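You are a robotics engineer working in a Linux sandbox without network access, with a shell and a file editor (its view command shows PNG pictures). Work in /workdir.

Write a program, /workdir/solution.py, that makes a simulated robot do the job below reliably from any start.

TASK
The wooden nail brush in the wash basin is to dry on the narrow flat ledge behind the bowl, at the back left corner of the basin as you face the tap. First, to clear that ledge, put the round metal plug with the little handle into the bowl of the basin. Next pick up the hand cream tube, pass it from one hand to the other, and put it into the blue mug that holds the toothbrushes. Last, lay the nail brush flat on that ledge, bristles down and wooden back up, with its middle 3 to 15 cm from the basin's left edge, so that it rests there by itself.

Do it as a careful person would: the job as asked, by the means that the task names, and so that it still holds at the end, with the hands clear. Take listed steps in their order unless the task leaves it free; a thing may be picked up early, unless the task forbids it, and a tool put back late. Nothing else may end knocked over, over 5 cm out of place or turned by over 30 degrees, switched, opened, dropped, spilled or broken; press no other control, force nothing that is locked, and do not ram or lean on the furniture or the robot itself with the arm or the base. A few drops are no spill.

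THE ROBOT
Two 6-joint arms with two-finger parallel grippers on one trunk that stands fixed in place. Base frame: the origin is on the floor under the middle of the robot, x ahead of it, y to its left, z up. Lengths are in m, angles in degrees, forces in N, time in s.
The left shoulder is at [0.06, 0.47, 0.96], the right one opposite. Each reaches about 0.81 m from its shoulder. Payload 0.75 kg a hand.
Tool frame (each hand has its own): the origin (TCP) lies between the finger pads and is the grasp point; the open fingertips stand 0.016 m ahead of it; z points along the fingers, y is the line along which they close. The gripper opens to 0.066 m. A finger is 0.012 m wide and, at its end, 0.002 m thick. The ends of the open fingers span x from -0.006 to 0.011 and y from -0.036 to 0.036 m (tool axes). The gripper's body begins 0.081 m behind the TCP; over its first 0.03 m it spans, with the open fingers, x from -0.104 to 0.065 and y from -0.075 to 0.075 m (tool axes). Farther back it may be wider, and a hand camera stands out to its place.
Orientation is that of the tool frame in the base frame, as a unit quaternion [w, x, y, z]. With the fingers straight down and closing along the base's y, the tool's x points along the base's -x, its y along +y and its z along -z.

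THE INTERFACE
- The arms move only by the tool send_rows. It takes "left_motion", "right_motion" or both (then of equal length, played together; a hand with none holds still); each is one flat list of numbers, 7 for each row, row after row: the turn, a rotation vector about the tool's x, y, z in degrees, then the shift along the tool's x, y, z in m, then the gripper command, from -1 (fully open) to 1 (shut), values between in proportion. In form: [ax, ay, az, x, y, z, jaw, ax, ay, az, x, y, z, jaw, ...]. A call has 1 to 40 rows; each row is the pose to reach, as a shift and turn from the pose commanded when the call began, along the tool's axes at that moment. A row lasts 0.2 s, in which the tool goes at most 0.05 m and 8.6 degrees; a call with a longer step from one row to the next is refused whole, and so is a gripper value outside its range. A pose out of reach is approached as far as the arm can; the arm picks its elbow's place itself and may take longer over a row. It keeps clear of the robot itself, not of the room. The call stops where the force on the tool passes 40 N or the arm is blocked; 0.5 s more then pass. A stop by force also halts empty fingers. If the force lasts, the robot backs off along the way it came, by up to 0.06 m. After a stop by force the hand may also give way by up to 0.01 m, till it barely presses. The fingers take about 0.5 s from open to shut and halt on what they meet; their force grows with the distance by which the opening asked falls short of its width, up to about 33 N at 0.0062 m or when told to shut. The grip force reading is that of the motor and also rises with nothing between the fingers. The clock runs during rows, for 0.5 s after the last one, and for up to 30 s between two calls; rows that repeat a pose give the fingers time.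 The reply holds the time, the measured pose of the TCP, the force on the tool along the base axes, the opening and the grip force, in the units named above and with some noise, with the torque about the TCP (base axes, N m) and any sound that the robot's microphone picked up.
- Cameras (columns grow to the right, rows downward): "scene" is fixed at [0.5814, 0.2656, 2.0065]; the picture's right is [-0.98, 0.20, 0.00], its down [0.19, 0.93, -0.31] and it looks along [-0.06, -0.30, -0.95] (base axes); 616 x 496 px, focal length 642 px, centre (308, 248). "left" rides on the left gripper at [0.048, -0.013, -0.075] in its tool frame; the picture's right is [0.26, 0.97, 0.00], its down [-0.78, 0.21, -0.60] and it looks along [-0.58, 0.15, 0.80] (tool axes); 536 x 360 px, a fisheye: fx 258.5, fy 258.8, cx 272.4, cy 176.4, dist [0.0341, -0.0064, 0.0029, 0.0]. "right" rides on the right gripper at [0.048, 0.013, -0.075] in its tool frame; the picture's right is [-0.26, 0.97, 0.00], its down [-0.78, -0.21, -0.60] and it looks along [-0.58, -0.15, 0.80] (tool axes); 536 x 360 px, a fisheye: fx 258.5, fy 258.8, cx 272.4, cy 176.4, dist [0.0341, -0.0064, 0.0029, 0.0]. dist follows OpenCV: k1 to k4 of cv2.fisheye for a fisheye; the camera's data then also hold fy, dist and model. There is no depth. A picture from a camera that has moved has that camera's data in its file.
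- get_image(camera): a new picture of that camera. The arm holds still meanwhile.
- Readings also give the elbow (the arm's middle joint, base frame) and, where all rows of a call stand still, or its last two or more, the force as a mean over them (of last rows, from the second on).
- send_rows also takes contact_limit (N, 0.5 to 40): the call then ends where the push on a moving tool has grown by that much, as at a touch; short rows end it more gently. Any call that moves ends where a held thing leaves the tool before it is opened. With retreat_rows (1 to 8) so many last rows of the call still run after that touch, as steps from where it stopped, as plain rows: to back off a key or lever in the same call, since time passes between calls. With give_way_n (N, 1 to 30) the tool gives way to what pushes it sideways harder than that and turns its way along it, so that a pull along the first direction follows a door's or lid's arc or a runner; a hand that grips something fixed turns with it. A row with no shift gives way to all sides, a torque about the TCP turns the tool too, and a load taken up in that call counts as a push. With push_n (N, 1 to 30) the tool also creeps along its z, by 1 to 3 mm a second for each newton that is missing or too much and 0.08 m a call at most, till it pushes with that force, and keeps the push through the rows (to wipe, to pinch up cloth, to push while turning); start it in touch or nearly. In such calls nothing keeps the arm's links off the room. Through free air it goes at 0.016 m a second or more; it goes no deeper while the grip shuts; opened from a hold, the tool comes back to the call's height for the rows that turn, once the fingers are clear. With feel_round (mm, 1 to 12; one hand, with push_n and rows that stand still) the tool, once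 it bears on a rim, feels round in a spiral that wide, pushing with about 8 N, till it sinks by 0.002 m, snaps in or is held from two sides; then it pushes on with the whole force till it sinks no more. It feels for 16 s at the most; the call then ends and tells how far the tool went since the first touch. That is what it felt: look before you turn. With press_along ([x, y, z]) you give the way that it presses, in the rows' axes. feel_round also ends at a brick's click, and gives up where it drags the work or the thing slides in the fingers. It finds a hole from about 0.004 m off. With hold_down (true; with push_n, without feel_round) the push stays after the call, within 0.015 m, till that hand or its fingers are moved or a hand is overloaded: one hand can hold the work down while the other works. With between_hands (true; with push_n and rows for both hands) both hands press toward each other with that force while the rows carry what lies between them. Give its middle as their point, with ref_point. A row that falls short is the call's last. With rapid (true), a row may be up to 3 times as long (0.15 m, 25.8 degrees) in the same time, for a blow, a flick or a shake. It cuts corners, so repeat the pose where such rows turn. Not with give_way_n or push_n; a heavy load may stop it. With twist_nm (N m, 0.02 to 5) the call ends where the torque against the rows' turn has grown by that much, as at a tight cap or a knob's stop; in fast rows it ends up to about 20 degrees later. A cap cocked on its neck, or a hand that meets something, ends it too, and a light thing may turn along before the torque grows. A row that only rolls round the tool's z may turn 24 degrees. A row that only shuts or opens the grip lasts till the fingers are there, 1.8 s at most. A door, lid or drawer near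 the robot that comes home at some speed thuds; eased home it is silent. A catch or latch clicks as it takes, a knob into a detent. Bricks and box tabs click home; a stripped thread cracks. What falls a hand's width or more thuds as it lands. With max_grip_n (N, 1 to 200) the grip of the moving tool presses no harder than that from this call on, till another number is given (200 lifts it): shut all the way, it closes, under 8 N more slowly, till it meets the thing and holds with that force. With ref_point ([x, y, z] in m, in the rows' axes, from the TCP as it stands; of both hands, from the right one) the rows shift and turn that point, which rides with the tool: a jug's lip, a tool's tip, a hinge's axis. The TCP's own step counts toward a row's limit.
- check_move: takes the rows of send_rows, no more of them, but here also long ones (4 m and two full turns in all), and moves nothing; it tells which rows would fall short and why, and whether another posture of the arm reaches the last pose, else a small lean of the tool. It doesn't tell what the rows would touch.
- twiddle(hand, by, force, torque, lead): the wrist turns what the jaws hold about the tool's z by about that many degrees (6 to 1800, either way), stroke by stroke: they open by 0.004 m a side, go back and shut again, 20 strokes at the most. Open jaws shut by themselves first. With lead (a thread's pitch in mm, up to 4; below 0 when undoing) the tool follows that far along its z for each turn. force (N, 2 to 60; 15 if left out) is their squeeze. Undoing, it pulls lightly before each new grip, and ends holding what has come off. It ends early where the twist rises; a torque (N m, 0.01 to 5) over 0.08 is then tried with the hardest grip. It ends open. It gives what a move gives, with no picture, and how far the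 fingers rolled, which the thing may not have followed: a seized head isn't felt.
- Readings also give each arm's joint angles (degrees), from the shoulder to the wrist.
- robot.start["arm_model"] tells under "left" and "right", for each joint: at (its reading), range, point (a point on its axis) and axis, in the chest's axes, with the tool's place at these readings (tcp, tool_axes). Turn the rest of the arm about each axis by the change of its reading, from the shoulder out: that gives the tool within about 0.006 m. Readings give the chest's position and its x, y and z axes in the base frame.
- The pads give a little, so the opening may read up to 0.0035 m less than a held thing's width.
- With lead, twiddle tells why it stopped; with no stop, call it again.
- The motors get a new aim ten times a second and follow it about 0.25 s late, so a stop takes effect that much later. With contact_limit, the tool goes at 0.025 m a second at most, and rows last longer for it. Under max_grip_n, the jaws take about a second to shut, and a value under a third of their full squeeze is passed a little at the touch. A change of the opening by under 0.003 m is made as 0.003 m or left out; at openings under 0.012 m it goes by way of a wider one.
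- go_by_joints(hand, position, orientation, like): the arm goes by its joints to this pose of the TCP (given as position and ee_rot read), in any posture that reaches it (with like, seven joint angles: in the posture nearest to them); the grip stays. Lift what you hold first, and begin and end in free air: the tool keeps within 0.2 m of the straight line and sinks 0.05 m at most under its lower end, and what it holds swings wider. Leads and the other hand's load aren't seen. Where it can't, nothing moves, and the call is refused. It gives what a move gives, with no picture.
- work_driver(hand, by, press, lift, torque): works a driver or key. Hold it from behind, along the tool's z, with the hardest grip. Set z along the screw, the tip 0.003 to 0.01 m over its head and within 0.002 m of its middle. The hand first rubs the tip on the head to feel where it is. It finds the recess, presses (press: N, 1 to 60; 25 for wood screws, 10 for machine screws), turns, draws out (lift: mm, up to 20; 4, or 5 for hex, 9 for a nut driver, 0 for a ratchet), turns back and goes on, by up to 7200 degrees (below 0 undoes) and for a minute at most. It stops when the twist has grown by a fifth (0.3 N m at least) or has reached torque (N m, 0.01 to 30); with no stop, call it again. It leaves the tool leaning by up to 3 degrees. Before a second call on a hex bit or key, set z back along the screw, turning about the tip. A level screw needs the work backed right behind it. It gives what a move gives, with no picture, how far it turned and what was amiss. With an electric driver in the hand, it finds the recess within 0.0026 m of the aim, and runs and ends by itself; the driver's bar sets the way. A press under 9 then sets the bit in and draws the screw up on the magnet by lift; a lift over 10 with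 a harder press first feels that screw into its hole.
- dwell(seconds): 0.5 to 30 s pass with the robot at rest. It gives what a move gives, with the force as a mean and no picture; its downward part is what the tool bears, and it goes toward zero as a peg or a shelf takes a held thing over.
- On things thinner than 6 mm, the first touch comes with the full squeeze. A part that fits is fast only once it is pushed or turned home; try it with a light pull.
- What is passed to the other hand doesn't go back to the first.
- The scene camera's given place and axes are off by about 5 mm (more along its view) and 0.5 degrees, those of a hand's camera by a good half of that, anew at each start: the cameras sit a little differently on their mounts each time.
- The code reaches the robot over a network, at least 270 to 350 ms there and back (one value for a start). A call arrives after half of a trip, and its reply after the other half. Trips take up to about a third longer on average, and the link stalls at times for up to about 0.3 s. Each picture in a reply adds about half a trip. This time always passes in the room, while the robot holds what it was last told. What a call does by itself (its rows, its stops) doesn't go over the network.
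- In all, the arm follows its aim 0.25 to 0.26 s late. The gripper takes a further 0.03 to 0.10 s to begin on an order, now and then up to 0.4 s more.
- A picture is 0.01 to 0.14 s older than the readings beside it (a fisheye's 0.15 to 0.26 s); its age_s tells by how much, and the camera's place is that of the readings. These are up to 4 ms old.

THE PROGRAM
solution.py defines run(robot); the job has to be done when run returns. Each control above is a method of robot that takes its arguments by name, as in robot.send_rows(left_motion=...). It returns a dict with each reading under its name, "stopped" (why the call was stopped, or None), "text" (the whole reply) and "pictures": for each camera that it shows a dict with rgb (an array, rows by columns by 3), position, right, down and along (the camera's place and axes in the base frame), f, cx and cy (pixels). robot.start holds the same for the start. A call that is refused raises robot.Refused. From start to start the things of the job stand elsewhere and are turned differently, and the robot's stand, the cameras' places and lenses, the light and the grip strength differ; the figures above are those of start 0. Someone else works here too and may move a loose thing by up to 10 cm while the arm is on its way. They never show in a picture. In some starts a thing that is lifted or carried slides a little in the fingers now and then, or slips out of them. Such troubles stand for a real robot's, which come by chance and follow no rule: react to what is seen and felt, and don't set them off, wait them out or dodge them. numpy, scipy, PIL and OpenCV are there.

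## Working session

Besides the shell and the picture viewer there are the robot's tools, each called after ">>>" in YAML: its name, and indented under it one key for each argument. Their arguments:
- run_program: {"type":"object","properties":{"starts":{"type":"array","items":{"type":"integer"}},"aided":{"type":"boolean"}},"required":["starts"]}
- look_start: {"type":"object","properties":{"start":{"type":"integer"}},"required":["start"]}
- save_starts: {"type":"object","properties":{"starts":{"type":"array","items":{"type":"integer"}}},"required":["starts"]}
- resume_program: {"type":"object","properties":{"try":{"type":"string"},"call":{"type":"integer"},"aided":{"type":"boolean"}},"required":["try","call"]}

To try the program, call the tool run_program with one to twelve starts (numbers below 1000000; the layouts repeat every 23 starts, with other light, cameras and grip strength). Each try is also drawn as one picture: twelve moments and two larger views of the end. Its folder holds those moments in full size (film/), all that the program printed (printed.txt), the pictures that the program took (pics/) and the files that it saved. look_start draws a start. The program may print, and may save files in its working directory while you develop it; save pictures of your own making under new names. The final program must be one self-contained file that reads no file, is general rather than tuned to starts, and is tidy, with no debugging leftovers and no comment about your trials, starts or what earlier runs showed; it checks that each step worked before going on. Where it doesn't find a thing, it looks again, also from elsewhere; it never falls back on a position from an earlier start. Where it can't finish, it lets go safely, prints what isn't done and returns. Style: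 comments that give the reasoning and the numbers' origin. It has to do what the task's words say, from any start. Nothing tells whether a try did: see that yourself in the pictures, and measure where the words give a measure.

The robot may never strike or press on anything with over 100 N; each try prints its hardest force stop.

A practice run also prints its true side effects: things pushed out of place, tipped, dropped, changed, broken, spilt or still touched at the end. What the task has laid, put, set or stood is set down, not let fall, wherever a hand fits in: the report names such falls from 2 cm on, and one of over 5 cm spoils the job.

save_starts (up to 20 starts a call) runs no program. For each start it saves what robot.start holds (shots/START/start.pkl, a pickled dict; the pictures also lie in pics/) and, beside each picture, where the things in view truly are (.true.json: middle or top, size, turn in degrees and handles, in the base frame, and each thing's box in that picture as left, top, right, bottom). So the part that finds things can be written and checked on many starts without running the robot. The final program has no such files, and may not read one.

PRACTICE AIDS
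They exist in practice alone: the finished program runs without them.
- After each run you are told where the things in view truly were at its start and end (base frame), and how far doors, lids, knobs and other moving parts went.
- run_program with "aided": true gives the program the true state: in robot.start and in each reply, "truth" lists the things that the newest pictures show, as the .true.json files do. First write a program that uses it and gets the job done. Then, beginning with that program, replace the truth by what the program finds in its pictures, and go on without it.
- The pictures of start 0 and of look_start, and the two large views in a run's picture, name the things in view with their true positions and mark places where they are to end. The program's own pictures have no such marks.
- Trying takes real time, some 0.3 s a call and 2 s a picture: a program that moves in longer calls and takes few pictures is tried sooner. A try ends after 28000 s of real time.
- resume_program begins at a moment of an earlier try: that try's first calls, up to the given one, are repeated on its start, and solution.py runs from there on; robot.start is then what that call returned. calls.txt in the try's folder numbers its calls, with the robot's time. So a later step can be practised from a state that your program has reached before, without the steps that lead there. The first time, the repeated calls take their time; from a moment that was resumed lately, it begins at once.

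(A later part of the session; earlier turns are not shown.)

```bash
cd /workdir; cat dev/p2_room.py dev/p3_things.py
```

```text
# ---------------------------------------------------------------- the room

# The basin's own frame lies in the middle of its top, x towards the wall. Its measures, and
# those of the things, were taken from pictures.
RIM_HEIGHT, BOWL_DEPTH = 0.812, 0.106
BASIN_HALF, BASIN_CORNER = np.array([0.227, 0.299]), 0.05
LEDGE_EDGE, WALL = 0.107, 0.230
BOWL_MIDDLE = np.array([-0.048, 0, -BOWL_DEPTH])
DRAIN = 0.013  # ahead of the bowl's middle
LEFT_LEDGE, RIGHT_LEDGE = np.array([0.16, 0.2, 0]), np.array([0.16, -0.2, 0])
FLOOR_HALF, BOWL_SLOPE = np.array([0.105, 0.21]), 0.5  # its flat floor; run over rise of its sides

# Blocks as (lowest corner, highest corner, rounding of the upright edges).
FIXTURES = [((WALL - 0.006, -2, -1), (1, 2, 2), 0),  # nearer than it is: the arm is stiff that way
            ((0.139, -0.028, 0), (0.195, 0.028, 0.135), 0.027),  # tap
            ((0.048, -0.018, 0.055), (0.19, 0.018, 0.145), 0.01),  # its spout and lever
            ((0.115, 0.325, -0.3), (WALL, 0.45, 0.25), 0.03),  # towel
            ((0.2, 0.42, 0.28), (WALL, 0.58, 0.38), 0),  # light switches
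            ((-1, -2, -1), (-0.26, 2, 0.02), 0)]  # the robot's table

# A thing's frame lies in the middle of its foot, x along its longer side.
BLOCKS = {
    "plug": [((-0.024, -0.024, 0), (0.024, 0.024, 0.004), 0.024),
             ((-0.008, -0.008, 0), (0.008, 0.008, 0.024), 0.008)],
    "tube": [((-0.017, -0.016, 0), (0.017, 0.016, 0.07), 0.015),
             ((-0.022, -0.008, 0.07), (0.022, 0.008, 0.125), 0.007)],
    "brush": [((-0.048, -0.018, 0), (0.048, 0.018, 0.034), 0.01)],
    "soap": [((-0.025, -0.036, 0), (0.025, 0.036, 0.134), 0.02),
             ((-0.045, -0.02, 0.134), (0.018, 0.02, 0.172), 0.01)],
    "mug": [((-0.039, -0.039, 0), (0.039, 0.039, 0.105), 0.039),
            ((-0.013, -0.047, 0.105), (0.013, -0.018, 0.138), 0),  # the toothbrushes lean to the right
            ((-0.013, -0.064, 0.138), (0.013, -0.034, 0.172), 0)]}

# What moves is a set of balls (x, y, z, radius). A finger's y counts outward from its pad.
FINGER_BALLS = np.array([[0.003, 0.002, 0.015, 0.003], [0.003, 0.004, 0.005, 0.006], [0.003, 0.008, -0.008, 0.008],
                         [0.002, 0.012, -0.022, 0.012], [0.003, 0.023, -0.038, 0.021], [-0.003, 0.02, -0.06, 0.02]])
GRIPPER_BALLS = np.array(
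    [[x, y, -0.096, 0.018] for x in (-0.024, 0, 0.024) for y in (-0.06, -0.03, 0, 0.03, 0.06)]  # rail
    + [[x, y, -0.101, 0.022] for x in (-0.058, -0.086) for y in (-0.007, 0.007)]  # housing
    + [[0.048, y, -0.09, 0.022] for y in (-0.008, 0.008)]  # camera
    + [[0, 0, z, 0.042] for z in (-0.135, -0.17, -0.205)])
LOAD_BALLS = {"plug": np.array([[x, y, 0.008, 0.008] for x in (-0.012, 0.012) for y in (-0.012, 0.012)]),
              "tube": np.array([[0, 0, z, 0.016] for z in (0.014, 0.04, 0.065, 0.09, 0.11)]),
              "brush": np.array([[x, 0, 0.018, 0.018] for x in (-0.032, 0, 0.032)])}


def block_gap(points, low, high, rounding):
    """The distance of points from a block; negative inside it."""
    out = np.maximum(low - points, points - high)
    plan = out[..., :2] + rounding
    beside = length(np.maximum(plan, 0)) + np.minimum(plan.max(-1), 0) - rounding
    both = np.stack([beside, out[..., 2]], -1)
    return length(np.maximum(both, 0)) + np.minimum(both.max(-1), 0)


class Balls:
    """A moving body, with the margin that each of its balls should keep."""

    def __init__(self, places, radii, margins):
        self.places, self.radii, self.margins = places, radii, margins

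    def distance(self, points):
        return (length(points[..., :, None, :] - self.places[..., None, :, :]) - self.radii).min(-1)

    def crowding(self, obstacle, wider=0.0):
        """A cost for passing close to the room or another body: 4 for each ball that touches it."""
        margins = self.margins + wider
        return 4 * np.square(shortfall(obstacle.distance(self.places) - self.radii, margins) / margins).sum(-1)


class Room:
    """The basin and where the loose things were last seen, except those in a hand."""

    def __init__(self, basin):
        self.basin = basin
        self.things = {}

    def distance(self, places, but=None):
        local = (places - self.basin.p) @ self.basin.R
        bowl = local - BOWL_MIDDLE
        to_sides = (FLOOR_HALF + BOWL_SLOPE * bowl[..., 2:] - np.abs(bowl[..., :2])).min(-1)
        inside = np.minimum(bowl[..., 2], to_sides / np.hypot(1, BOWL_SLOPE))
        gap = np.maximum(block_gap(local, (*-BASIN_HALF, -1), (*BASIN_HALF, 0), BASIN_CORNER), inside)
        for block in FIXTURES:
            gap = np.minimum(gap, block_gap(local, *block))
        for name, thing in self.things.items():
            local = (places - thing.p) @ thing.R
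            for block in BLOCKS[name] if name != but else []:
                gap = np.minimum(gap, block_gap(local, *block))
        return gap

    def in_bowl(self, point):
        local = self.basin.inverse().at(point)
        return bool((np.abs(local - BOWL_MIDDLE)[:2] < FLOOR_HALF + 0.045).all() and local[2] < -0.03)

    def spots(self, name):
        """Points 5 mm apart on all that is free for a thing to lie on: the basin's top and the bowl's floor."""
        x, y = grid(*(np.arange(-half, half, 0.005) for half in BASIN_HALF))
        out = (np.abs(np.c_[x, y] - BOWL_MIDDLE[:2]) - FLOOR_HALF).max(-1)
        spots = self.basin(np.vstack([np.c_[x, y, 0 * x][out > 0.045], np.c_[x, y, 0 * x - BOWL_DEPTH][out < 0.02]]))
        return spots[self.distance(spots + 0.03 * UP, but=name) > -0.002]


# ---------------------------------------------------------------- what things look like
# A look is a list of parts. For each of many poses, a part tells how much of it a picture bears
# out and how much of it should be in sight, both in units of about four pixels of outline.


def ring(z, half_x, half_y, rounding, count):
    """Evenly spaced points round a level rectangle with rounded corners, the first being the last."""
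    angles = np.radians(np.linspace(0, 90, 9) + np.arange(0, 360, 90)[:, None])
    corners = np.array([[1, 1], [-1, 1], [-1, -1], [1, -1]]) * [half_x - rounding, half_y - rounding]
    arcs = corners[:, None] + rounding * np.stack([np.cos(angles), np.sin(angles)], -1)
    points = np.vstack([[half_x, 0], *arcs, [half_x, 0]])
    way = np.r_[0, np.cumsum(length(np.diff(points, axis=0)))]
    x, y = (np.interp(np.linspace(0, way[-1], count + 1), way, column) for column in points.T)
    return np.c_[x, y, np.full(count + 1, z)]


def edge_evidence(view, poses, lines, shown, pixel, blur):
    """How well the picture's edges run along those strokes of some lines that are shown."""
    lines = [view.project(line) for line in lines]
    first, last = np.hstack([line[:, :-1] for line in lines]), np.hstack([line[:, 1:] for line in lines])
    middle, (right, down) = (first + last) / 2, np.moveaxis(unit(last - first), -1, 0)
    grain = view.read("grain", middle, blur) * np.hypot(1, blur / 1.2)  # blurring flattens a thin edge
    agreement = grain[..., 0] * (right ** 2 - down ** 2) + grain[..., 1] * 2 * right * down
    # A pose must gain nothing merely by being nearer, and so longer in the picture.
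    size = length(last - first) * shown / 4 * (view.pixel_size(poses.p) / pixel)[:, None]
    return (size * np.minimum(agreement, 1.3)).sum(-1), (size * view.read("open_view", middle)).sum(-1)


class Contour:
    """An edge that is always in sight."""

    def __init__(self, points):
        self.points = points

    def evidence(self, view, poses, pixel, blur):
        return edge_evidence(view, poses, [poses(self.points)], 1, pixel, blur)


class Drum:
    """The edges of a cylinder round the thing's axis: its two rims and its two flanks."""

    def __init__(self, radius, low, high):
        self.radius, self.low, self.high = radius, low, high
        self.rims = [ring(z, radius, radius, radius, 28) for z in (low, high)]
        self.flank = np.linspace([radius, 0, low], [radius, 0, high], 2 + int(4 * (high - low) / radius))

    def evidence(self, view, poses, pixel, blur):
        eye = poses.inverse().at(view.camera.p)
        side_shows = eye[:, :2] @ self.rims[0][1:, :2].T > self.radius ** 2
        shown = [side_shows | (eye[:, 2:] < self.low), side_shows | (eye[:, 2:] > self.high)]
        lines = [poses(rim) for rim in self.rims]
        grazing = np.degrees(np.arccos(np.minimum(self.radius / length(eye[:, :2]), 1)))
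        for side in (-1, 1):
            lines.append((poses @ Pose(R=about_z(heading_of(eye) + side * grazing)))(self.flank))
            shown.append(np.ones((len(eye), len(self.flank) - 1)))
        return edge_evidence(view, poses, lines, np.hstack(shown), pixel, blur)


class Stripe:
    """A narrow coloured stripe across the thing's axis, which ends where the thing does."""

    def __init__(self, colour, z, half_length, width):
        self.colour, self.width = colour, width
        along = np.linspace(-1.3, 1.3, 40)
        self.points = np.c_[along * half_length, 0 * along, 0 * along + z]
        self.weights = np.where(np.abs(along) < 1, 1, -1) * 2 * half_length / 30

    def evidence(self, view, poses, pixel, blur):
        blur = np.hypot(blur, self.width / pixel / 4)  # so that its middle stands out
        pixels = view.project(poses(self.points))
        votes = view.read(self.colour, pixels, blur) * np.hypot(1, 2 * blur * pixel / self.width)
        size = self.weights / pixel / 2
        return votes @ size, view.read("open_view", pixels) @ np.maximum(size, 0)


class Skin:
    """A surface of one colour, through sections (z, half x, half y, rounding) from the foot up.

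    counts tells what a pixel counts that has the colour, and one that lacks it."""

    def __init__(self, colour, *sections, counts=(1, -1)):
        self.colour, self.sections, self.counts = colour, np.array(sections, float), counts

    @cache
    def bits(self, millimetres):
        """The middles of bits of the surface of about that size, and their areas as outward vectors."""
        spacing = millimetres / 1000
        count = 4 * int(1 + self.sections[:, 1:3].sum(1).max() / spacing)
        way = np.r_[0, np.cumsum(np.ceil(length(np.diff(self.sections[:, [0, 2]], axis=0)) / spacing))]
        rings = np.array([ring(*(np.interp(step, way, column) for column in self.sections.T), count)
                          for step in np.arange(way[-1] + 1)])
        a, b, c, d = rings[:-1, :-1], rings[:-1, 1:], rings[1:, 1:], rings[1:, :-1]
        return (a + b + c + d).reshape(-1, 3) / 4, np.cross(c - a, d - b).reshape(-1, 3) / 2

    def evidence(self, view, poses, pixel, blur):
        points, areas = self.bits(max(round(2500 * blur * pixel), 4 if self.counts == WITHOUT else 2))
        eye = poses.inverse().at(view.camera.p)
        facing = np.maximum(eye @ areas.T - (points * areas).sum(-1), 0)
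        distance = np.sqrt(np.square(eye).sum(-1)[:, None] - 2 * eye @ points.T + np.square(points).sum(-1))
        # The pixels that each bit covers, over the breadth of the whole in pixels.
        size = facing / distance ** 3 * view.focal[0] ** 2 * pixel / np.sqrt(length(areas).sum() / 4)
        pixels = view.project(poses(points))
        votes = view.read(self.colour, pixels, blur) @ self.counts
        return (size * votes).sum(-1), (size * view.read("open_view", pixels)).sum(-1) * max(self.counts[0], 0)


WITHOUT, PARTLY_HIDDEN = (-1, 0), (1, -0.3)

CRIMP = Stripe("greenish", 0.123, 0.022, 0.004)
LOOKS = {
    # Its glossy outside mirrors the white basin; only its mouth is always dark.
    "mug": [Skin("navy", (0.103, 0.038, 0.038, 0.038), (0.103, 0, 0, 0)), Drum(0.038, 0, 0.104)],
    # The liquid in the dispenser, under its white pump.
    "soap": [Skin("sky_blue", (0.005, 0.021, 0.03, 0.02), (0.05, 0.021, 0.03, 0.02), (0.05, 0, 0.01, 0),
                  counts=PARTLY_HIDDEN)],
    # Chrome has no colour of its own, so the plug shows by the edges of its disc and its knob.
    "plug": [Contour(ring(0.0045, 0.0235, 0.0235, 0.0235, 32)), Drum(0.008, 0.018, 0.0235)],
    # White, standing on its cap, with a green band above the cap and a green crimp.
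    "tube": [Skin("green", (0.021, 0.0155, 0.0155, 0.0155), (0.043, 0.017, 0.0145, 0.0145)),
             Skin("green", (0.047, 0.017, 0.014, 0.014), (0.115, 0.021, 0.002, 0.002), counts=WITHOUT),
             Drum(0.0145, 0, 0.018), CRIMP],
    # The wooden back, and the pale bristles under it.
    "brush": [Skin("wood", (0.014, 0.0455, 0.016, 0.009), (0.018, 0.0475, 0.018, 0.011),
                   (0.030, 0.0475, 0.018, 0.011), (0.034, 0.044, 0.015, 0.008), (0.034, 0.03, 0, 0)),
              Skin("wood", (0, 0.03, 0, 0), (0, 0.04, 0.012, 0.005), (0.009, 0.04, 0.012, 0.005), counts=WITHOUT)]}
BASIN_LOOK = [Contour(ring(-0.003, *BASIN_HALF, BASIN_CORNER, 240))]  # its edge is rounded off

ROUND = ("plug", "mug", "soap")  # their turn about the upright does not matter
# The height of a thing's mark, the middle of what shows it best.
MARKS = {"plug": 0.0045, "tube": 0.032, "brush": 0.024, "mug": 0.103, "soap": 0.03}
# The share of a look that is borne out lies above this for the thing, and below for anything else.
CONVINCING = {"plug": 0.42, "tube": 0.35, "brush": 0.45, "mug": 0.25, "soap": 0.15}


def fallen(name, height, tilt):
    return Pose(height * UP, about_x(tilt)) @ Pose(-MARKS[name] * UP)


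# How a thing can lie, upright first: its pose over the point of the surface beneath its mark.
RESTS = {"plug": [Pose(), fallen("plug", 0.0185, 129)],  # on the edges of its disc and its knob
         "tube": [Pose(), fallen("tube", 0.0145, 98)],  # on its shoulder and its crimp
         "brush": [Pose(), fallen("brush", 0.018, 90), fallen("brush", 0.01, 180)],
         "mug": [Pose()], "soap": [Pose()]}


def evidence(look, views, poses, detail):
    """The evidence of all parts in all views, blurred to a size of detail."""
    total = np.zeros((2, len(poses.p)))
    for view in views:
        pixel = view.pixel_size(poses.p.mean(0))
        for part in look:
            # The measures are good to half a millimetre, so finer pixels tell no more.
            for row, amount in zip(total, part.evidence(view, poses, pixel, max(detail / pixel, 0.5))):
                row += amount * min(pixel / 0.0005, 1)
    return total


def borne_out(look, views, pose):
    """The share of what should be in sight that the views bear out; little, if little is in sight."""
    shown, in_sight = evidence(look, views, pose[None], 0.0006)[:, 0]
    return shown / (in_sight + 6)


def fit(look, views, guess, shift, swing, height=0.0, axes=np.eye(3)):
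    """The pose that suits the views best, if guess is good to about shift and swing along some axes.

    The swing is about the point of the thing's axis at that height."""
    def poses(rows):
        place = guess.at(height * UP) + (rows[:, :3] * shift) @ axes.T
        return Pose(place, turn((rows[:, 3:] * swing) @ axes.T) @ guess.R) @ Pose(-height * UP)

    best = np.zeros(6)
    for detail, width, rounds in ((0.002, 1, 8), (0.0006, 0.3, 10)):
        best = search(lambda rows: evidence(look, views, poses(rows), detail)[0] - np.square(rows).sum(-1) / 2,
                      best, [width] * 6, rounds)[0]
    return poses(best[None])[0]


def lies_upright(thing):
    return angle_between(thing.z, UP) < 20


def refit(name, view, guess):
    """The pose of a thing that lies near guess, and how well the view bears it out."""
    upright = lies_upright(guess)
    lean = 1.5 if upright else 6  # what has fallen over may lie against the bowl's side
    spin = 0 if upright and name in ROUND else 15
    thing = fit(LOOKS[name], [view], guess, (0.008, 0.008, 0.004), (lean, lean, spin), MARKS[name])
    return thing, borne_out(LOOKS[name], [view], thing)


def locate(name, view, spots):
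    """Search a view for a thing that lies on one of the spots; None if it does not show."""
    look = LOOKS[name]
    best, best_share = None, CONVINCING[name]
    for rest in RESTS[name]:
        upright = lies_upright(rest)
        pixels = view.project(spots + rest.at(MARKS[name] * UP))[None]
        promise = view.read("open_view", pixels)[0]
        if view.fisheye is not None:
            promise *= length(spots - view.camera.p) < 0.6  # farther off, a thing is too few pixels
        if isinstance(look[0], Skin):
            promise *= view.read(look[0].colour, pixels, 1.5)[0, :, 0]
            promise[np.argsort(-promise)[250:]] = 0
        near = spots[promise > 0.2]
        if not len(near):
            continue
        headings = range(0, 360, 15) if not upright else [0] if name in ROUND else range(0, 180, 15)
        rough = [Pose(near, about_z(heading)) @ rest for heading in headings]
        values = np.array([evidence(look, [view], poses, 0.003)[0] for poses in rough])
        for _ in range(4):
            row, column = np.unravel_index(np.argmax(values), values.shape)
            values[:, length(near - near[column]) < 0.015] = -np.inf
            thing, share = refit(name, view, rough[row][column])
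            share -= 0 if upright else 0.1  # upright is the likelier
            if name == "plug":  # seen edge on, a disc would pass for any straight edge
                share *= min(abs(thing.z @ unit(view.camera.p - thing.p)) / 0.45, 1)
            if share > best_share:
                best, best_share = thing, share
    return best


def locate_basin(view):
    """Search the scene camera's view for a basin that stands before the robot."""
    x, y = grid(np.arange(0.42, 0.61, 0.005), np.arange(-0.25, 0.3, 0.005))
    rough = [Pose(np.c_[x, y, 0 * x + RIM_HEIGHT], about_z(yaw)) for yaw in (-4, -2, 0, 2, 4)]
    values = np.array([evidence(BASIN_LOOK, [view], poses, 0.004)[0] for poses in rough])
    row, column = np.unravel_index(np.argmax(values), values.shape)
    basin = fit(BASIN_LOOK, [view], rough[row][column], (0.01, 0.01, 0), (0, 0, 1.5))
    if borne_out(BASIN_LOOK, [view], basin) < 0.45:
        raise Trouble("the basin does not show")
    return basin
```

```bash
cd /workdir; cat dev/p4_arm.py; cat dev/devwrap.py dev/lg.py dev/pk.py dev/lv.py
```

```text
# ---------------------------------------------------------------- arms

# From the arm model: link lengths, the upper arm's bend, and the joints' ranges.
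UPPER_ARM, FOREARM, HAND, BEND = 0.3059, 0.3, 0.2, 11.3
LOWEST = np.array([-175, -104, 2, -175, -105, -175])
HIGHEST = np.array([175, 70, 178, 175, 126, 175])
# Measured on free moves: a joint rests SAG past its aim, give or take PLAY of friction. At the
# shoulder both grow with the arm's weight, by so much for each metre that the wrist is out.
SAG = np.array([0, 0.1, 0.3, 0, 0.15, 0])
PLAY = np.array([0.2, 0.2, 0.53, 0.22, 0.3, 0.2])
PER_METRE = np.array([0, 2.1, 0, 0, 0, 0])
STRAIGHT_WRIST = 13  # within this of a straight wrist, rows no longer settle how the wrist rolls
WIDE, EMPTY = 0.066, 0.002  # openings: the widest, and less than anything here leaves


def hand_axes(heading, pitch, roll=0):
    """Tool axes with the fingers raised by pitch from straight down, towards heading.

    With no roll the hand's camera hangs underneath; with 180 it rides on top."""
    return about_z(heading) @ about_y(180 - np.asarray(pitch, float)) @ about_z(roll)


class Arm:
    """One arm: its kinematics, its readings and its moves."""

    def __init__(self, robot, name):
        self.robot, self.name = robot, name
        self.side = 1 if name == "left" else -1
        self.shoulder = np.array([0.06, 0.47 * self.side, 0.96])
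        # The left arm counts its three rolling joints the other way round.
        self.signs = np.array([-self.side, 1, 1, -self.side, 1, -self.side])
        # Only the right hand works with its camera on top, which needs the wrist bent either way.
        self.bends = (1,) if name == "left" else (1, -1)
        self.slack = np.zeros(6)  # where each joint's aim lies within its play, from -1 to 1
        self.jaw = WIDE  # the opening last asked for
        self.load, self.hold = None, None  # the name of what it holds, and its pose in the tool frame
        self.misreading = np.zeros(6)  # of the joints, as the hand's pictures show it
        self.other = None  # the other arm
        self.read(robot.start)

    def read(self, reply):
        w, x, y, z = reply[self.name + "_ee_rot"]
        tool = Pose(reply[self.name + "_position"], Rotation.from_quat([x, y, z, w]).as_matrix())
        # The tool's pose is given more finely than the angles are.
        self.reading = self.nearest_posture(tool, self.signs * np.delete(reply[self.name + "_joint angles"], 2))
        self.opening = reply[self.name + "_grip_width"]

    @property
    def angles(self):
        return self.reading + self.misreading

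    @property
    def tool(self):
        return self.forward(self.angles)

    def links(self, angles):
        """The poses of the shoulder, elbow, forearm, wrist and tool."""
        waist, shoulder, elbow, forearm, wrist, roll = np.moveaxis(angles, -1, 0)
        chain = [Pose(self.shoulder, about_z(waist) @ about_y(shoulder + BEND))]
        for reach, axes in ((UPPER_ARM, about_y(elbow - BEND)), (0, about_z(forearm)),
                            (FOREARM, about_y(wrist)), (HAND, about_z(roll))):
            chain.append(chain[-1] @ Pose(reach * UP, axes))
        return chain

    def forward(self, angles):
        return self.links(angles)[-1]

    def balls(self, angles, opening=None, load=True):
        """The forearm, the hand and its load."""
        chain = self.links(angles)
        finger = FINGER_BALLS + [0, (self.opening if opening is None else opening) / 2, 0, 0]
        hand = [finger, finger * [1, -1, 1, 1], GRIPPER_BALLS]
        if self.load and load:
            balls = LOAD_BALLS[self.load]
            hand.append(np.c_[self.hold(balls[:, :3]), balls[:, 3]])
        hand = np.vstack(hand)
        places = np.concatenate([chain[-1](hand[:, :3]), chain[2](np.outer([0.12, 0.18, 0.24], UP))], -2)
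        # The fingertips are led by the camera; farther back, the hand's true place is less sure.
        margins = np.clip(0.005 - 0.12 * hand[:, 2], 0.005, 0.015)
        return Balls(places, np.r_[hand[:, 3], [0.04] * 3], np.r_[margins, [0.02] * 3])

    def posture(self, tool, bent):
        """The joint angles for a tool pose, with the wrist bent to one side (+1) or the other (-1)."""
        wrist = tool.p - HAND * tool.z - self.shoulder
        span = np.clip(length(wrist), 0.1, UPPER_ARM + FOREARM)
        rise = angle_between(wrist, UP)
        upper, lower = (np.degrees(np.arccos(np.clip((a * a + span ** 2 - b * b) / (2 * a * span), -1, 1)))
                        for a, b in ((UPPER_ARM, FOREARM), (FOREARM, UPPER_ARM)))
        rest = np.swapaxes(about_z(heading_of(wrist)) @ about_y(rise + lower), -1, -2) @ tool.R
        return np.stack([heading_of(wrist), rise - upper - BEND, upper + lower + BEND,
                         heading_of(bent * rest[..., 2]), bent * angle_between(rest[..., 2], UP),
                         heading_of(bent * rest[..., 2, :] * [-1, 1, 0])], -1)

    def nearest_posture(self, tool, angles):
        both = [self.posture(tool, bent) for bent in (1, -1)]
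        return min(both, key=lambda posture: np.abs(posture - angles).sum())

    @staticmethod
    def strain(angles):
        """Zero for an easy posture, above 1 for one to avoid.

        A stretched elbow reads its own friction as a push of nearly 40 N, which stops the arm."""
        # The forearm and the hand roll far for a small move, so they get a wider margin.
        margin = (np.minimum(angles - LOWEST, HIGHEST - angles) / [1, 1, 1, 3, 1, 3]).min(-1)
        return ((shortfall(margin, 25) / 15) ** 2 + (shortfall(angles[..., 2], 58) / 17) ** 4
                + (shortfall(np.abs(angles[..., 4]), 2 * STRAIGHT_WRIST) / STRAIGHT_WRIST) ** 2)

    def call(self, control, **arguments):
        try:
            reply = getattr(self.robot, control)(**arguments)
        except self.robot.Refused as refusal:
            raise Trouble(f"a move of the {self.name} arm was refused: {refusal}")
        if reply["stopped"]:
            self.slack = SAG / PLAY  # a stop sets the aim to where the arm is
            self.slack[1] = 1
        for arm in (self, self.other):
            arm.read(reply)
        for arm in (self, self.other):
            if arm.load and arm.opening < EMPTY:
                load, arm.load = arm.load, None
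                raise Trouble(f"the {load} slipped out of the {arm.name} hand")
        if reply["stopped"]:
            raise Trouble(f"the {self.name} arm was stopped: {reply['stopped']}")

    def send(self, rows, **options):
        flat = [float(value) for row in rows for value in (*row, 1 - 2 * self.jaw / WIDE)]
        self.call("send_rows", **{self.name + "_motion": flat}, **options)

    def grip(self, opening):
        self.jaw = float(np.clip(opening, 0, WIDE))
        self.send(np.zeros((4, 6)))

    def aim_for(self, posture, step=0):
        """The aim that brings the joints to a posture, their last step being this.

        Friction makes a joint that reverses stand still for twice its play, up to 4 cm at the
        tool, so the aim leads by the play. It leads by a little less, to rather fall short."""
        self.slack = np.clip(self.slack + step / 0.08, -1, 1)
        weight = PER_METRE * length((self.links(posture)[3].p - self.shoulder)[:2])
        return posture - self.misreading - SAG - weight + 0.88 * self.slack * (PLAY + weight)

    def play_rows(self, postures):
        """Pass through postures, the first being the present one, a row for each."""
        aims = [self.aim_for(postures[0])]
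        for before, after in zip(postures, postures[1:]):
            aim = self.aim_for(after, after - before)
            # Taking up the play gets rows of its own.
            if np.abs(aim - after + before - aims[-1]).max() > 1:
                aims.append(aim - after + before)
            aims.append(aim)
        aims = self.forward(np.array(aims))
        for first in range(0, len(aims.p) - 1, 40):
            steps = aims[first].inverse() @ aims[first + 1:first + 41]
            self.send(np.c_[turn_of(steps.R), steps.p])

    def line(self, goal, pace):
        """The postures along a straight move of the tool, pace apart."""
        rows = max(length(goal.p - self.tool.p) / pace, length(turn_of(goal.R @ self.tool.R.T)) / 4, 1)
        way = self.tool.line_to(goal, np.linspace(0, 1, int(np.ceil(rows)) + 1))
        postures = [self.angles]
        for tool in way:
            postures.append(self.nearest_posture(tool, postures[-1]))
        return np.array(postures[1:])

    def move(self, goal, pace=0.015, within=None):
        """Go straight to goal; with within, make up what is missing till it is that near."""
        for _ in range(3):
            self.play_rows(self.line(goal, pace))
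            if within is None or length(goal.p - self.tool.p) < within:
                break

    def swing(self, corners):
        """Go by the joints through the postures in corners."""
        postures = [self.angles]
        for corner in corners:
            dense = self.forward(np.linspace(postures[-1], corner, 21))
            rows = max(length(np.diff(dense.p, axis=0)).sum() / 0.02, np.abs(corner - postures[-1]).sum() / 7, 1)
            postures.extend(np.linspace(postures[-1], corner, int(np.ceil(rows)) + 1)[1:])
        run = postures[:1]
        for before, posture in zip(postures, postures[1:]):
            if abs(posture[4]) < STRAIGHT_WRIST and posture is not postures[-1]:
                continue
            if abs(before[4]) >= STRAIGHT_WRIST:
                run.append(posture)
            else:
                self.play_rows(run)
                self.cross_wrist(posture)
                run = [posture]
        self.play_rows(run)

    def cross_wrist(self, posture):
        """Rows cannot lead through the straight wrist, so the arm takes that bit by its joints."""
        aim = self.forward(self.aim_for(posture, posture - self.angles))
        x, y, z, w = Rotation.from_matrix(aim.R).as_quat().tolist()
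        self.call("go_by_joints", hand=self.name, position=aim.p.tolist(), orientation=[w, x, y, z],
                  like=np.insert(self.signs * posture, 2, 0).tolist())


# ---------------------------------------------------------------- cameras

class HandCamera:
    """An arm's camera. Its pictures also show how it sits on its mount and how the arm misreads."""

    def __init__(self, arm, room):
        self.arm, self.room = arm, room
        self.mount_shift, self.mount_seen = np.zeros(3), 0.45  # less is no proof of a shift
        # The wrist's three joints read some degrees wrong. Measured against things at known places,
        # the first three joints then read wrong so as to make up for part of that.
        self.ways_to_misread = np.array([[-0.33, 0, 0, 1, 0, 0],
                                         [0.13 * arm.side, 0.43, -0.68, 0, 1, 0],
                                         [0, 0, 0, 0, 0, 1]])
        self.lines = []
        self.look(arm.robot.start)

    def look(self, reply=None):
        arm = self.arm
        view = View((reply or arm.robot.get_image(camera=arm.name))["pictures"][arm.name])
        as_read = arm.forward(arm.reading)
        if arm.opening > WIDE - 0.001:
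            shift, seen = view.mount_shift(as_read, arm.side)
            if seen > self.mount_seen:
                self.mount_shift, self.mount_seen = shift, seen
        view.camera += as_read.R @ self.mount_shift
        view.hide_fingers(as_read, arm.opening)
        self.square_up(view)
        view.camera = arm.tool @ as_read.inverse() @ view.camera
        return view

    def square_up(self, view):
        """Find the misreading that best squares all straight edges seen so far with the room.

        Tiles, walls and cupboards run along the basin's axes. The plane through such an edge and
        the camera holds one of these axes, so its normal has no share along that one."""
        normals, sizes = view.lines()
        chain = self.arm.links(self.arm.reading)
        joints = np.array([UP, chain[0].y, chain[1].y, chain[2].z, chain[3].y, chain[4].z])
        change = np.cross(np.radians(self.ways_to_misread @ joints), normals[:, None])
        self.lines.append((normals @ self.room.basin.R, change @ self.room.basin.R, sizes))
        normals, change, sizes = (np.concatenate(column) for column in zip(*self.lines))
        weights = np.minimum(sizes / 30, 2) / np.sqrt(len(self.lines))
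        best = np.zeros(3)
        for leeway, spread, crowd in ((0.017, 3, 150), (0.008, 0.75, 60)):
            def agreement(rows):
                miss = np.abs(normals + np.tensordot(rows, change, (1, 1))).min(-1)
                closeness = np.exp(-np.square(miss / np.hypot(leeway, 0.7 / sizes)) / 2)
                return closeness @ weights - np.square(rows / 3).sum(-1) / 2

            best = search(agreement, best, [spread] * 3, rounds=7, crowd=crowd)[0]
        self.arm.misreading = best @ self.ways_to_misread


# ---- dev only
import pickle as _pickle, traceback as _tb, sys as _sys
class Logged:
    def __init__(s, robot):
        s._r = robot; s.start = robot.start; s.Refused = robot.Refused; s.log = [('start', robot.start)]; s.job = None
    def __getattr__(s, n):
        def f(**k):
            names = []; fr = _sys._getframe(1)
            while fr: 
                names.append(fr.f_code.co_name); me = fr.f_locals.get('self')
                if isinstance(me, Job): s.job = me
                fr = fr.f_back
            tag = '/'.join(x for x in names[::-1] if x not in ('<module>', 'run', '_run', 'do', 'see_to', 'call', 'send', 'play_rows', 'look', '<genexpr>', '<lambda>', 'f', 'main'))
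            j = s.job; state = j and dict(things={a: (b.p, b.R) for a, b in j.room.things.items()}, basin=(j.room.basin.p, j.room.basin.R), scene=j.scene_shift.copy(),
                arms={a.name: dict(mis=a.misreading, mount=j.cameras[a].mount_shift, load=a.load, hold=a.hold and (a.hold.p, a.hold.R)) for a in (j.left, j.right)})
            r = getattr(s._r, n)(**k); r['args'] = (n, k); r['state'] = state; s.log.append((tag[-70:], r)); return r
        return f
_run = run
def run(robot):
    robot = Logged(robot)
    try: _run(robot)
    except Exception: print(_tb.format_exc()[-900:])
    finally: _pickle.dump(robot.log, open('log.pkl', 'wb'))
import sys,pickle,numpy as np
from common import tr
np.set_printoptions(suppress=True,linewidth=220,precision=3)
L=pickle.load(open(f'/workdir/runs/{sys.argv[1]}/log.pkl','rb')); a,b=int(sys.argv[2]),int(sys.argv[3]); N=sys.argv[4] if len(sys.argv)>4 else None
for i,(t,r) in list(enumerate(L))[a:b]:
    n,k=r.get('args',('start',{}))
    if n=='get_image':
        x=tr(r).get(N) if r.get('truth') else None
        print(i,'  img',k['camera'],t,*( (x['centre'],x['yaw'],x['tilt']) if x else ())); continue
    h=k.get('hand') or ('left' if 'left_motion' in k else 'right')
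    q=np.delete(r[h+'_joint angles'],2).round().astype(int)
    print(i,r['time_s'],n[:4],h[0],len(k.get(h+'_motion',[]))//7,np.array(r[h+'_position']),q,'F',np.round(r[h+'_contact_force']).astype(int),'w',r[h+'_grip_width'],(r['stopped'] or '')[:150])
import sys,pickle,numpy as np,cv2
from common import grid
# usage: pk.py out cols scale run:idx ...
ims=[]
for a in sys.argv[4:]:
    run,idx=a.split(':'); L=pickle.load(open(f'/workdir/runs/{run}/log.pkl','rb'))
    for i in idx.split(','):
        if not i.isdigit():
            tag,k=i.split('#'); i=[n for n,(t,r) in enumerate(L) if t==tag.replace('_',' ',1) and r['pictures']][int(k)]
        t,r=L[int(i)]; im=list(r['pictures'].values())[0]['rgb']; s=float(sys.argv[3]); im=cv2.resize(im,None,fx=s,fy=s,interpolation=cv2.INTER_AREA)
        cv2.putText(im,f'{run}:{i} {t}',(3,12),0,0.45,(255,255,0)); ims.append(im)
grid(ims,int(sys.argv[2]),sys.argv[1])
import time,glob,pickle,sys,os
from common import tr,shot,rrect,circ
from common import grid as sheet
for f in sorted(glob.glob('/workdir/dev/p[0-4]_*.py')): exec(compile(open(f).read(),f,'exec'))
np.set_printoptions(linewidth=200,suppress=True,precision=3)
NAMES={'plug':'plug','tube':'cream tube','brush':'nail brush','mug':'toothbrush mug','soap':'soap dispenser'}
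def true_pose(T,name):
    t=T[NAMES[name]]; return Pose(np.array(t['centre'])-t['size'][2]/2*UP,about_z(t['yaw'] if name in('tube','brush') else 0))
def logviews(run):
    L=pickle.load(open(f'/workdir/runs/{run}/log.pkl','rb')); out=[]; T={}
    class R: start=L[0][1]
    A={h:Arm(R,h) for h in('left','right')}
    for i,(tag,r) in enumerate(L):
        if 'left_position' in r: [a.read(r) for a in A.values()]
        if r.get('truth'): T=dict(T,**tr(r))
        for c,p in r['pictures'].items():
            v=View(p); v.tag=tag; v.cam=c; v.T=T; v.i=i; v.run=run; v.pic=p
            if c!='scene': v.tool=A[c].tool; v.w=A[c].opening; v.angles=A[c].angles; v.arm=A[c]
            v.tools={h:a.tool for h,a in A.items()}; v.ws={h:a.opening for h,a in A.items()}
            out.append(v)
    for c in('left','right'):
        f=f'/tmp/ms_{run}_{c}.pkl'
        if not os.path.exists(f): pickle.dump([v.mount_shift(v.tool,A[c].side) for v in [v for v in out if v.cam==c and v.w>0.065][:3]],open(f,'wb'))
        S=pickle.load(open(f,'rb'))
        sh=max(S,key=lambda s:s[1])[0]
        for v in out:
            if v.cam==c: v.camera=v.camera+v.tool.R@sh; v.hide_fingers(v.tool,v.w); v.mount=(sh,[round(s[1],2) for s in S])
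    return out
def dr(img,v,P,col,s=1,dots=False):
    uv=(v.project(np.array(P,float))+0.5)*s-0.5
    if dots:
        for a in uv.reshape(-1,2):
            if np.abs(a).max()<1e4: cv2.circle(img,tuple((a*16).astype(int)),10,col,-1,cv2.LINE_AA,4)
        return
    for a,b in zip(uv[:-1],uv[1:]):
        if np.linalg.norm(a-b)<100*s and np.abs(a).max()<1e4: cv2.line(img,tuple((a*16).astype(int)),tuple((b*16).astype(int)),col,1,cv2.LINE_AA,4)
def canvas(v,s=1,mask=False):
    im=cv2.resize((255*(v.rgb/255.)**0.8).astype(np.uint8),None,fx=s,fy=s,interpolation=cv2.INTER_CUBIC)
    if mask:
        m=cv2.resize(v.open_view,None,fx=s,fy=s,interpolation=cv2.INTER_NEAREST)
        cv2.drawContours(im,cv2.findContours((m>.5).astype(np.uint8),cv2.RETR_LIST,cv2.CHAIN_APPROX_NONE)[0],-1,(255,255,0),1)
    return im
def crop(im,v,point,half,s,size,text=''):
    c=(v.project(np.array(point,float)[None])[0]+.5)*s; h=half/v.pixel_size(point)*s
    M=np.array([[size/2/h,0,size/2-c[0]*size/2/h],[0,size/2/h,size/2-c[1]*size/2/h]]); o=cv2.warpAffine(im,M,(size,size),flags=cv2.INTER_CUBIC if h<size/2 else cv2.INTER_LINEAR)
    cv2.putText(o,text,(2,11),0,0.4,(255,255,0)); return o
```

```bash
cd /workdir; sed -n 1,330p dev/p5_job.py
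```

```text
# ---------------------------------------------------------------- planning and moving

PAD_MIDDLE = 0.003  # the pads lie this far along the tool's x
OUT_OF_REACH = 1000  # the cost of a pose that an arm cannot take
LOOK_FROM = 0.11  # from here a thing shows whole between the fingers


def grasps(height, headings, pitches, roll, depth=0.0):
    """Tool poses in a thing's frame that have its axis at this height between the pads."""
    inset = np.multiply.outer(depth, UP) + [PAD_MIDDLE, 0, 0]
    return Pose(height * UP, hand_axes(headings, pitches, roll)) @ Pose(-inset)


def drawn_back(tool, distance):
    return tool + -distance * tool.z


class Worker:
    """Two arms that look for things, take them and set them down without touching anything else."""

    def __init__(self, robot):
        self.robot = robot
        self.left, self.right = Arm(robot, "left"), Arm(robot, "right")
        self.left.other, self.right.other = self.right, self.left
        self.room = Room(locate_basin(View(robot.start["pictures"]["scene"])))
        self.cameras = {arm: HandCamera(arm, self.room) for arm in (self.left, self.right)}
        self.scene_shift = np.zeros(3)

    # ------------------------------------------------------------ getting about

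    def costs(self, arm, way, opening=None, load=True):
        """How awkward each of many options is, and the posture in which it begins.

        way lists the tool poses that an option passes; each of them holds all options."""
        best, first = np.full(len(way[0].p), np.inf), np.zeros((len(way[0].p), 6))
        for bent in arm.bends:
            postures = np.array([arm.posture(tools, bent) for tools in way])
            cost = arm.strain(postures).max(0)
            usable = cost < 4
            cost[~usable] += OUT_OF_REACH
            if usable.any():
                cost[usable] += arm.balls(postures[:, usable], opening, load).crowding(self.room).max(0)
            # Without this, the hand might roll right round to reach the same pose.
            cost += np.abs(postures[0] - arm.angles)[:, 3:].sum(-1) / (300 if len(arm.bends) > 1 else 1000)
            better = cost < best
            best[better], first[better] = cost[better], postures[0, better]
        return best, first

    def travel(self, arm, posture):
        """Go to a posture by the clearest of a few routes."""
        def raised(angles, lift):
            return arm.posture(arm.forward(angles) + lift, np.sign(angles[4]))

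        lifts = [(0, 0, 0), (0, 0, 0.06), (-0.07, 0, 0.02), (-0.07, 0, 0.12)]
        routes = [[arm.angles, raised(arm.angles, first), raised(posture, last), posture]
                  for first in lifts for last in lifts]
        other = arm.other.balls(arm.other.angles)

        def cost(route):
            way = np.vstack([np.linspace(a, b, 12) for a, b in zip(route, route[1:])])
            balls = arm.balls(way)
            steps = length(np.diff(balls.places, axis=0)).mean(-1)
            close = balls.crowding(self.room, 0.015) + balls.crowding(other, 0.015)
            beyond = shortfall(np.minimum(way - LOWEST, HIGHEST - way), 3).sum(-1) + shortfall(way[:, 2], 38)
            return steps @ (1 + (close + beyond)[1:])

        route = min(routes, key=cost)
        arm.swing([b for a, b in zip(route, route[1:]) if np.abs(b - a).max() > 0.5])

    def travel_to(self, arm, tool):
        self.travel(arm, self.costs(arm, [tool[None]])[1][0])

    def park(self, arm):
        """Wait beside the basin's front, out of the other hand's and the scene camera's way."""
        if arm is self.left:
            place = Pose([0.36, 0.42, 1.03], hand_axes(-40, 35))
        else:
            place = Pose([0.33, -0.29, 1.06], hand_axes(85, 60, 180))
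        if length(place.p - arm.tool.p) > 0.03:
            self.travel_to(arm, place)

    # ------------------------------------------------------------ looking

    def overview(self, reply=None):
        view = View((reply or self.robot.get_image(camera="scene"))["pictures"]["scene"])
        view.camera += self.scene_shift
        return view

    def look(self, arm):
        return self.cameras[arm].look()

    def face(self, arm, point, distance=0.33, dip=40, heading=None):
        """Turn the open hand's camera on a point, looking down by about dip."""
        # Ten degrees off the tool's z, the camera sees past the fingertips.
        camera = np.array([0.048, -0.013 * arm.side, -0.075])
        sight = unit(np.array([-0.18, 0.08 * arm.side, 1]))
        headings, pitches = grid(np.arange(-180, 180, 10), np.arange(20, 86, 5))
        axes = hand_axes(headings, pitches, 0 if arm is self.left else 180)
        tools = Pose(point, axes) @ Pose(-camera - distance * sight)
        cost, postures = self.costs(arm, [tools], WIDE)
        cost += ((90 - angle_between(axes @ sight, -UP) - dip) / 10) ** 2
        if heading is not None:
            cost += (wrap(headings - heading) / 30) ** 2
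        rays = point - np.multiply.outer(np.linspace(0.07, distance, 14), axes @ sight)
        cost += (shortfall(self.room.distance(rays).min(0), 0.025) / 0.012) ** 2
        cost += arm.balls(postures, WIDE).crowding(arm.other.balls(arm.other.angles), 0.04)
        arm.jaw = WIDE
        self.travel(arm, postures[np.argmin(cost)])

    def lookouts(self):
        """Views of the basin: from above, then through the free hands from one place after another."""
        yield self.overview()
        left, right = self.left, self.right
        for arm, point, dip, heading in ((left, LEFT_LEDGE, 40, -10), (left, BOWL_MIDDLE + [0, 0.06, 0], 55, -40),
                                         (right, BOWL_MIDDLE - [0, 0.06, 0], 65, 40), (right, RIGHT_LEDGE, 45, 10),
                                         (left, LEFT_LEDGE, 50, -60), (left, BOWL_MIDDLE, 45, -90)):
            if not arm.load:
                if not arm.other.load:
                    self.park(arm.other)
                self.face(arm, self.room.basin.at(point), dip=dip, heading=heading)
                yield self.look(arm)

    def spot_anew(self, name, view, within=np.inf):
        """Search a view for a thing, so far round where it last was, and note where it is."""
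        spots = self.room.spots(name)
        if name in self.room.things:
            spots = spots[length((spots - self.room.things[name].p)[:, :2]) < within]
        thing = locate(name, view, spots)
        if thing is not None:
            self.room.things[name] = thing
        return thing is not None

    def seek(self, name):
        if not any(self.spot_anew(name, view) for view in self.lookouts()):
            raise Trouble(f"the {name} is nowhere to be seen")

    def follow(self, name, view):
        """Bring a thing's pose up to date; False if the view does not show it."""
        thing, share = refit(name, view, self.room.things[name])
        if share < CONVINCING[name]:
            return self.spot_anew(name, view, within=0.13)  # someone may move it by 0.1
        self.room.things[name] = thing
        return True

    def watch(self, arm, name):
        view = self.look(arm)
        if not self.follow(name, view):
            raise Trouble(f"the {name} is no longer where it was")
        if name == "plug" and "tube" in self.room.things:
            self.follow("tube", view)  # it stands right beside the hand's way, and tips easily
        return self.room.things[name]

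    def survey(self):
        """Find everything. The scene camera's place is off by up to 2 cm, too much for fingertips
        that work near the wall, so the left hand's camera tells where the basin really is."""
        self.park(self.right)
        self.face(self.left, self.room.basin.at(LEFT_LEDGE), heading=-20)
        close = self.look(self.left)
        basin = fit(BASIN_LOOK, [close], self.room.basin, (0.008, 0.008, 0), 0)
        if borne_out(BASIN_LOOK, [close], basin) > 0.4:
            self.scene_shift += basin.p - self.room.basin.p
            self.room.basin = basin
        above = self.overview(self.robot.start)
        for name in LOOKS:
            # From above, the tube's band is all but hidden.
            views = (close, above) if name == "tube" else (above, close)
            if not any(self.spot_anew(name, view) for view in views):
                self.seek(name)

    def check_hold(self, arm, views=None):
        """Measure how the load lies in the hand. It can slide and swing, but only between the pads."""
        name = arm.load
        views = views or [self.look(arm)]
        pads = arm.hold.inverse().p[2]
        thing = fit(LOOKS[name], views, arm.tool @ arm.hold, (0.006, 0.002, 0.006), (3, 9, 3), pads, arm.tool.R)
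        if borne_out(LOOKS[name], views, thing) > 0.7 * CONVINCING[name]:  # the fingers hide part of it
            arm.hold = arm.tool.inverse() @ thing

    # ------------------------------------------------------------ taking and setting down

    def chooser(self, arm, options, opening, dislike=0.0):
        """A choice among grasps (in the thing's frame) that sticks to the last one where it can."""
        def choose(thing, last):
            tools = thing @ options
            way = [drawn_back(tools, distance) for distance in (LOOK_FROM, 0.04, 0)]
            cost = self.costs(arm, way, opening)[0] + dislike
            if last is not None:
                cost = cost + np.minimum(length(turn_of(tools.R @ last.R.T)) / 3, 4)
            if cost.min() > OUT_OF_REACH:
                raise Trouble(f"the {arm.name} hand cannot get at it")
            return tools[np.argmin(cost)]
        return choose

    def close_in(self, arm, name, watch, choose, opening):
        """Bring the open hand round a thing, looking anew at every step, as it may be moved meanwhile."""
        first = self.room.things[name]
        goal = choose(first, None)
        arm.jaw = WIDE
        self.travel_to(arm, drawn_back(goal, LOOK_FROM))
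        leeway = np.array([0.003, 0.002, 0.004])  # the pads must meet the thing together
        for _ in range(14):
            thing = watch(arm, name)
            if abs(angle_between(thing.z, UP) - angle_between(first.z, UP)) > 30:
                raise Trouble(f"the {name} does not lie as it seemed to")
            goal = choose(thing, goal)
            miss = goal.inverse().at(arm.tool.p)
            behind, aside = -miss[2], np.hypot(*miss[:2])
            if aside > 0.025 or length(turn_of(goal.R @ arm.tool.R.T)) > 12:
                arm.move(drawn_back(arm.tool, max(LOOK_FROM - behind, 0)))
                arm.jaw = WIDE
                self.travel_to(arm, drawn_back(goal, LOOK_FROM))
                continue
            if (np.abs(miss) < leeway).all():
                return thing
            if behind < 0.01:
                leeway += 0.001  # the joints' friction may not let it get any nearer
            if aside > 0.004 + 0.2 * behind and behind > 0.01:
                distance = behind
            else:
                distance = 0.05 if behind > 0.08 else 0.025 if behind > 0.04 else 0
            arm.jaw = opening
            arm.move(drawn_back(goal, distance), pace=0.01 if distance else 0.004,
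                     within=0.002 + 0.08 * distance if distance else None)
        raise Trouble(f"the {arm.name} hand did not get round the {name}")

    def take(self, arm, name, choose, opening, widths, watch=None):
        """Grip a thing, which is between widths thick where it is gripped."""
        thing = self.close_in(arm, name, watch or self.watch, choose, opening)
        hold = arm.tool.inverse() @ thing
        arm.grip(0)
        if not widths[0] < arm.opening < widths[1]:
            shut = arm.opening
            arm.grip(opening)
            raise Trouble(f"the {arm.name} hand shut to {shut:.3f} m, which is not the {name}")
        del self.room.things[name]
        # Shutting has drawn the thing's axis to the middle between the pads.
        between = hold.p - hold.z * (hold.p @ hold.z)
        arm.load, arm.hold = name, hold + [0, -between[1], 0]

    def pick_up(self, arm, name, options, opening, widths, dislike=0.0):
        self.park(arm.other)
        self.take(arm, name, self.chooser(arm, options, opening, dislike), opening, widths)
        arm.move(arm.tool + 0.025 * UP, pace=0.008)
        self.check_hold(arm)

    def later_costs(self, arm, options, spots, dislike, opening):
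        """For each grasp, how awkward it will be to set the thing down on the best of the spots."""
        return np.array([(self.costs(arm, [spots @ grasp], opening)[0] + dislike).min() for grasp in options])

    def set_down(self, arm, spots, dislike, opening):
        """Lower the load onto the best of some spots, let go and draw the hand back."""
        name = arm.load
        for _ in range(3):
            planned = arm.hold
            cost, postures = self.costs(arm, [spots @ planned.inverse()], opening)
            best = np.argmin(cost + dislike)
            if cost[best] > OUT_OF_REACH:
                raise Trouble(f"the {arm.name} hand cannot set the {name} down as it holds it")
            spot = spots[best]
            self.travel(arm, arm.posture((spot + 0.035 * UP) @ planned.inverse(), np.sign(postures[best, 4])))
            self.check_hold(arm)
            if length(turn_of(arm.hold.R @ planned.R.T)) < 8:  # else it has swung on the way
                break
        arm.move((spot + 0.012 * UP) @ arm.hold.inverse(), pace=0.008, within=0.004)
        arm.move(spot @ arm.hold.inverse(), pace=0.004, within=0.003)
        self.let_go(arm, opening)
        self.room.things[name] = spot
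        arm.move(drawn_back(arm.tool, LOOK_FROM) + 0.01 * UP, pace=0.01)

    @staticmethod
    def let_go(arm, opening):
        arm.load = None
        arm.grip(opening)

    def draw_clear(self, arm):
        """Get an empty hand out from wherever it was stopped."""
        fingers = arm.tool([[0, side * arm.opening / 2, 0] for side in (-1, 1)])
        near = min(self.room.distance(fingers).min(), arm.other.balls(arm.other.angles).distance(fingers).min())
        if near < 0.04:
            arm.move(drawn_back(arm.tool, 0.08) + 0.01 * UP, pace=0.008)
        self.park(arm)


# ---------------------------------------------------------------- the job

MUG_HEIGHT, MUG_FLOOR = 0.105, 0.005
KNOB, BAND, BELOW_CRIMP = 0.021, 0.037, 0.106  # the heights at which the plug and the tube are gripped
ATTEMPTS = 5


class Job(Worker):
    def __init__(self, robot):
        super().__init__(robot)
        self.placed = set()  # what has been set down by a hand since it was last taken
        self.passed = False

    # ------------------------------------------------------------ the plug

    def bowl_spots(self, rest):
        """A thing at rest on the bowl's floor, and how much each spot is disliked."""
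        x, y, yaw = grid(np.arange(-0.06, 0.061, 0.02), np.arange(-0.12, 0.141, 0.02), np.arange(-180, 180, 15))
        spots = self.room.basin @ Pose(BOWL_MIDDLE + np.c_[x, y, 0 * x], about_z(yaw)) @ rest
        # Near the middle, but off the drain, whose round edge would be taken for the plug's.
        dislike = np.hypot(x, y) / 0.1 + (shortfall(np.hypot(x - DRAIN, y), 0.065) / 0.015) ** 2
        if "brush" in self.room.things:
            # Room for the plug's disc and a finger beside the brush.
            gap = block_gap(self.room.things["brush"].inverse()(spots.p), *BLOCKS["brush"][0])
            dislike += (shortfall(gap, 0.05) / 0.01) ** 2
        return spots, dislike

    def move_plug(self):
        arm = self.left
        if not arm.load:
            if lies_upright(self.room.things["plug"]):
                pitches = np.arange(25, 56, 5)
                later = self.later_costs(arm, grasps(KNOB, 0, pitches, 0, 0.004), *self.bowl_spots(Pose()), 0.046)
                heading, pitch = grid(np.arange(-180, 180, 6), pitches)
                self.pick_up(arm, "plug", grasps(KNOB, heading, pitch, 0, 0.004), 0.046, (0.004, 0.022),
                             np.interp(pitch, pitches, later))
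            else:
                # Tipped over, it has its knob underneath, so it is taken across its disc.
                options = grasps(0.002, *grid((-90, 90), np.arange(90, 171, 10), (0, 180)), -0.004)
                self.pick_up(arm, "plug", options, WIDE, (0.04, 0.052))
        by_knob = arm.opening < 0.03
        self.set_down(arm, *self.bowl_spots(RESTS["plug"][0 if by_knob else 1]), 0.046 if by_knob else WIDE)
        self.placed.add("plug")
        self.watch(arm, "plug")
```

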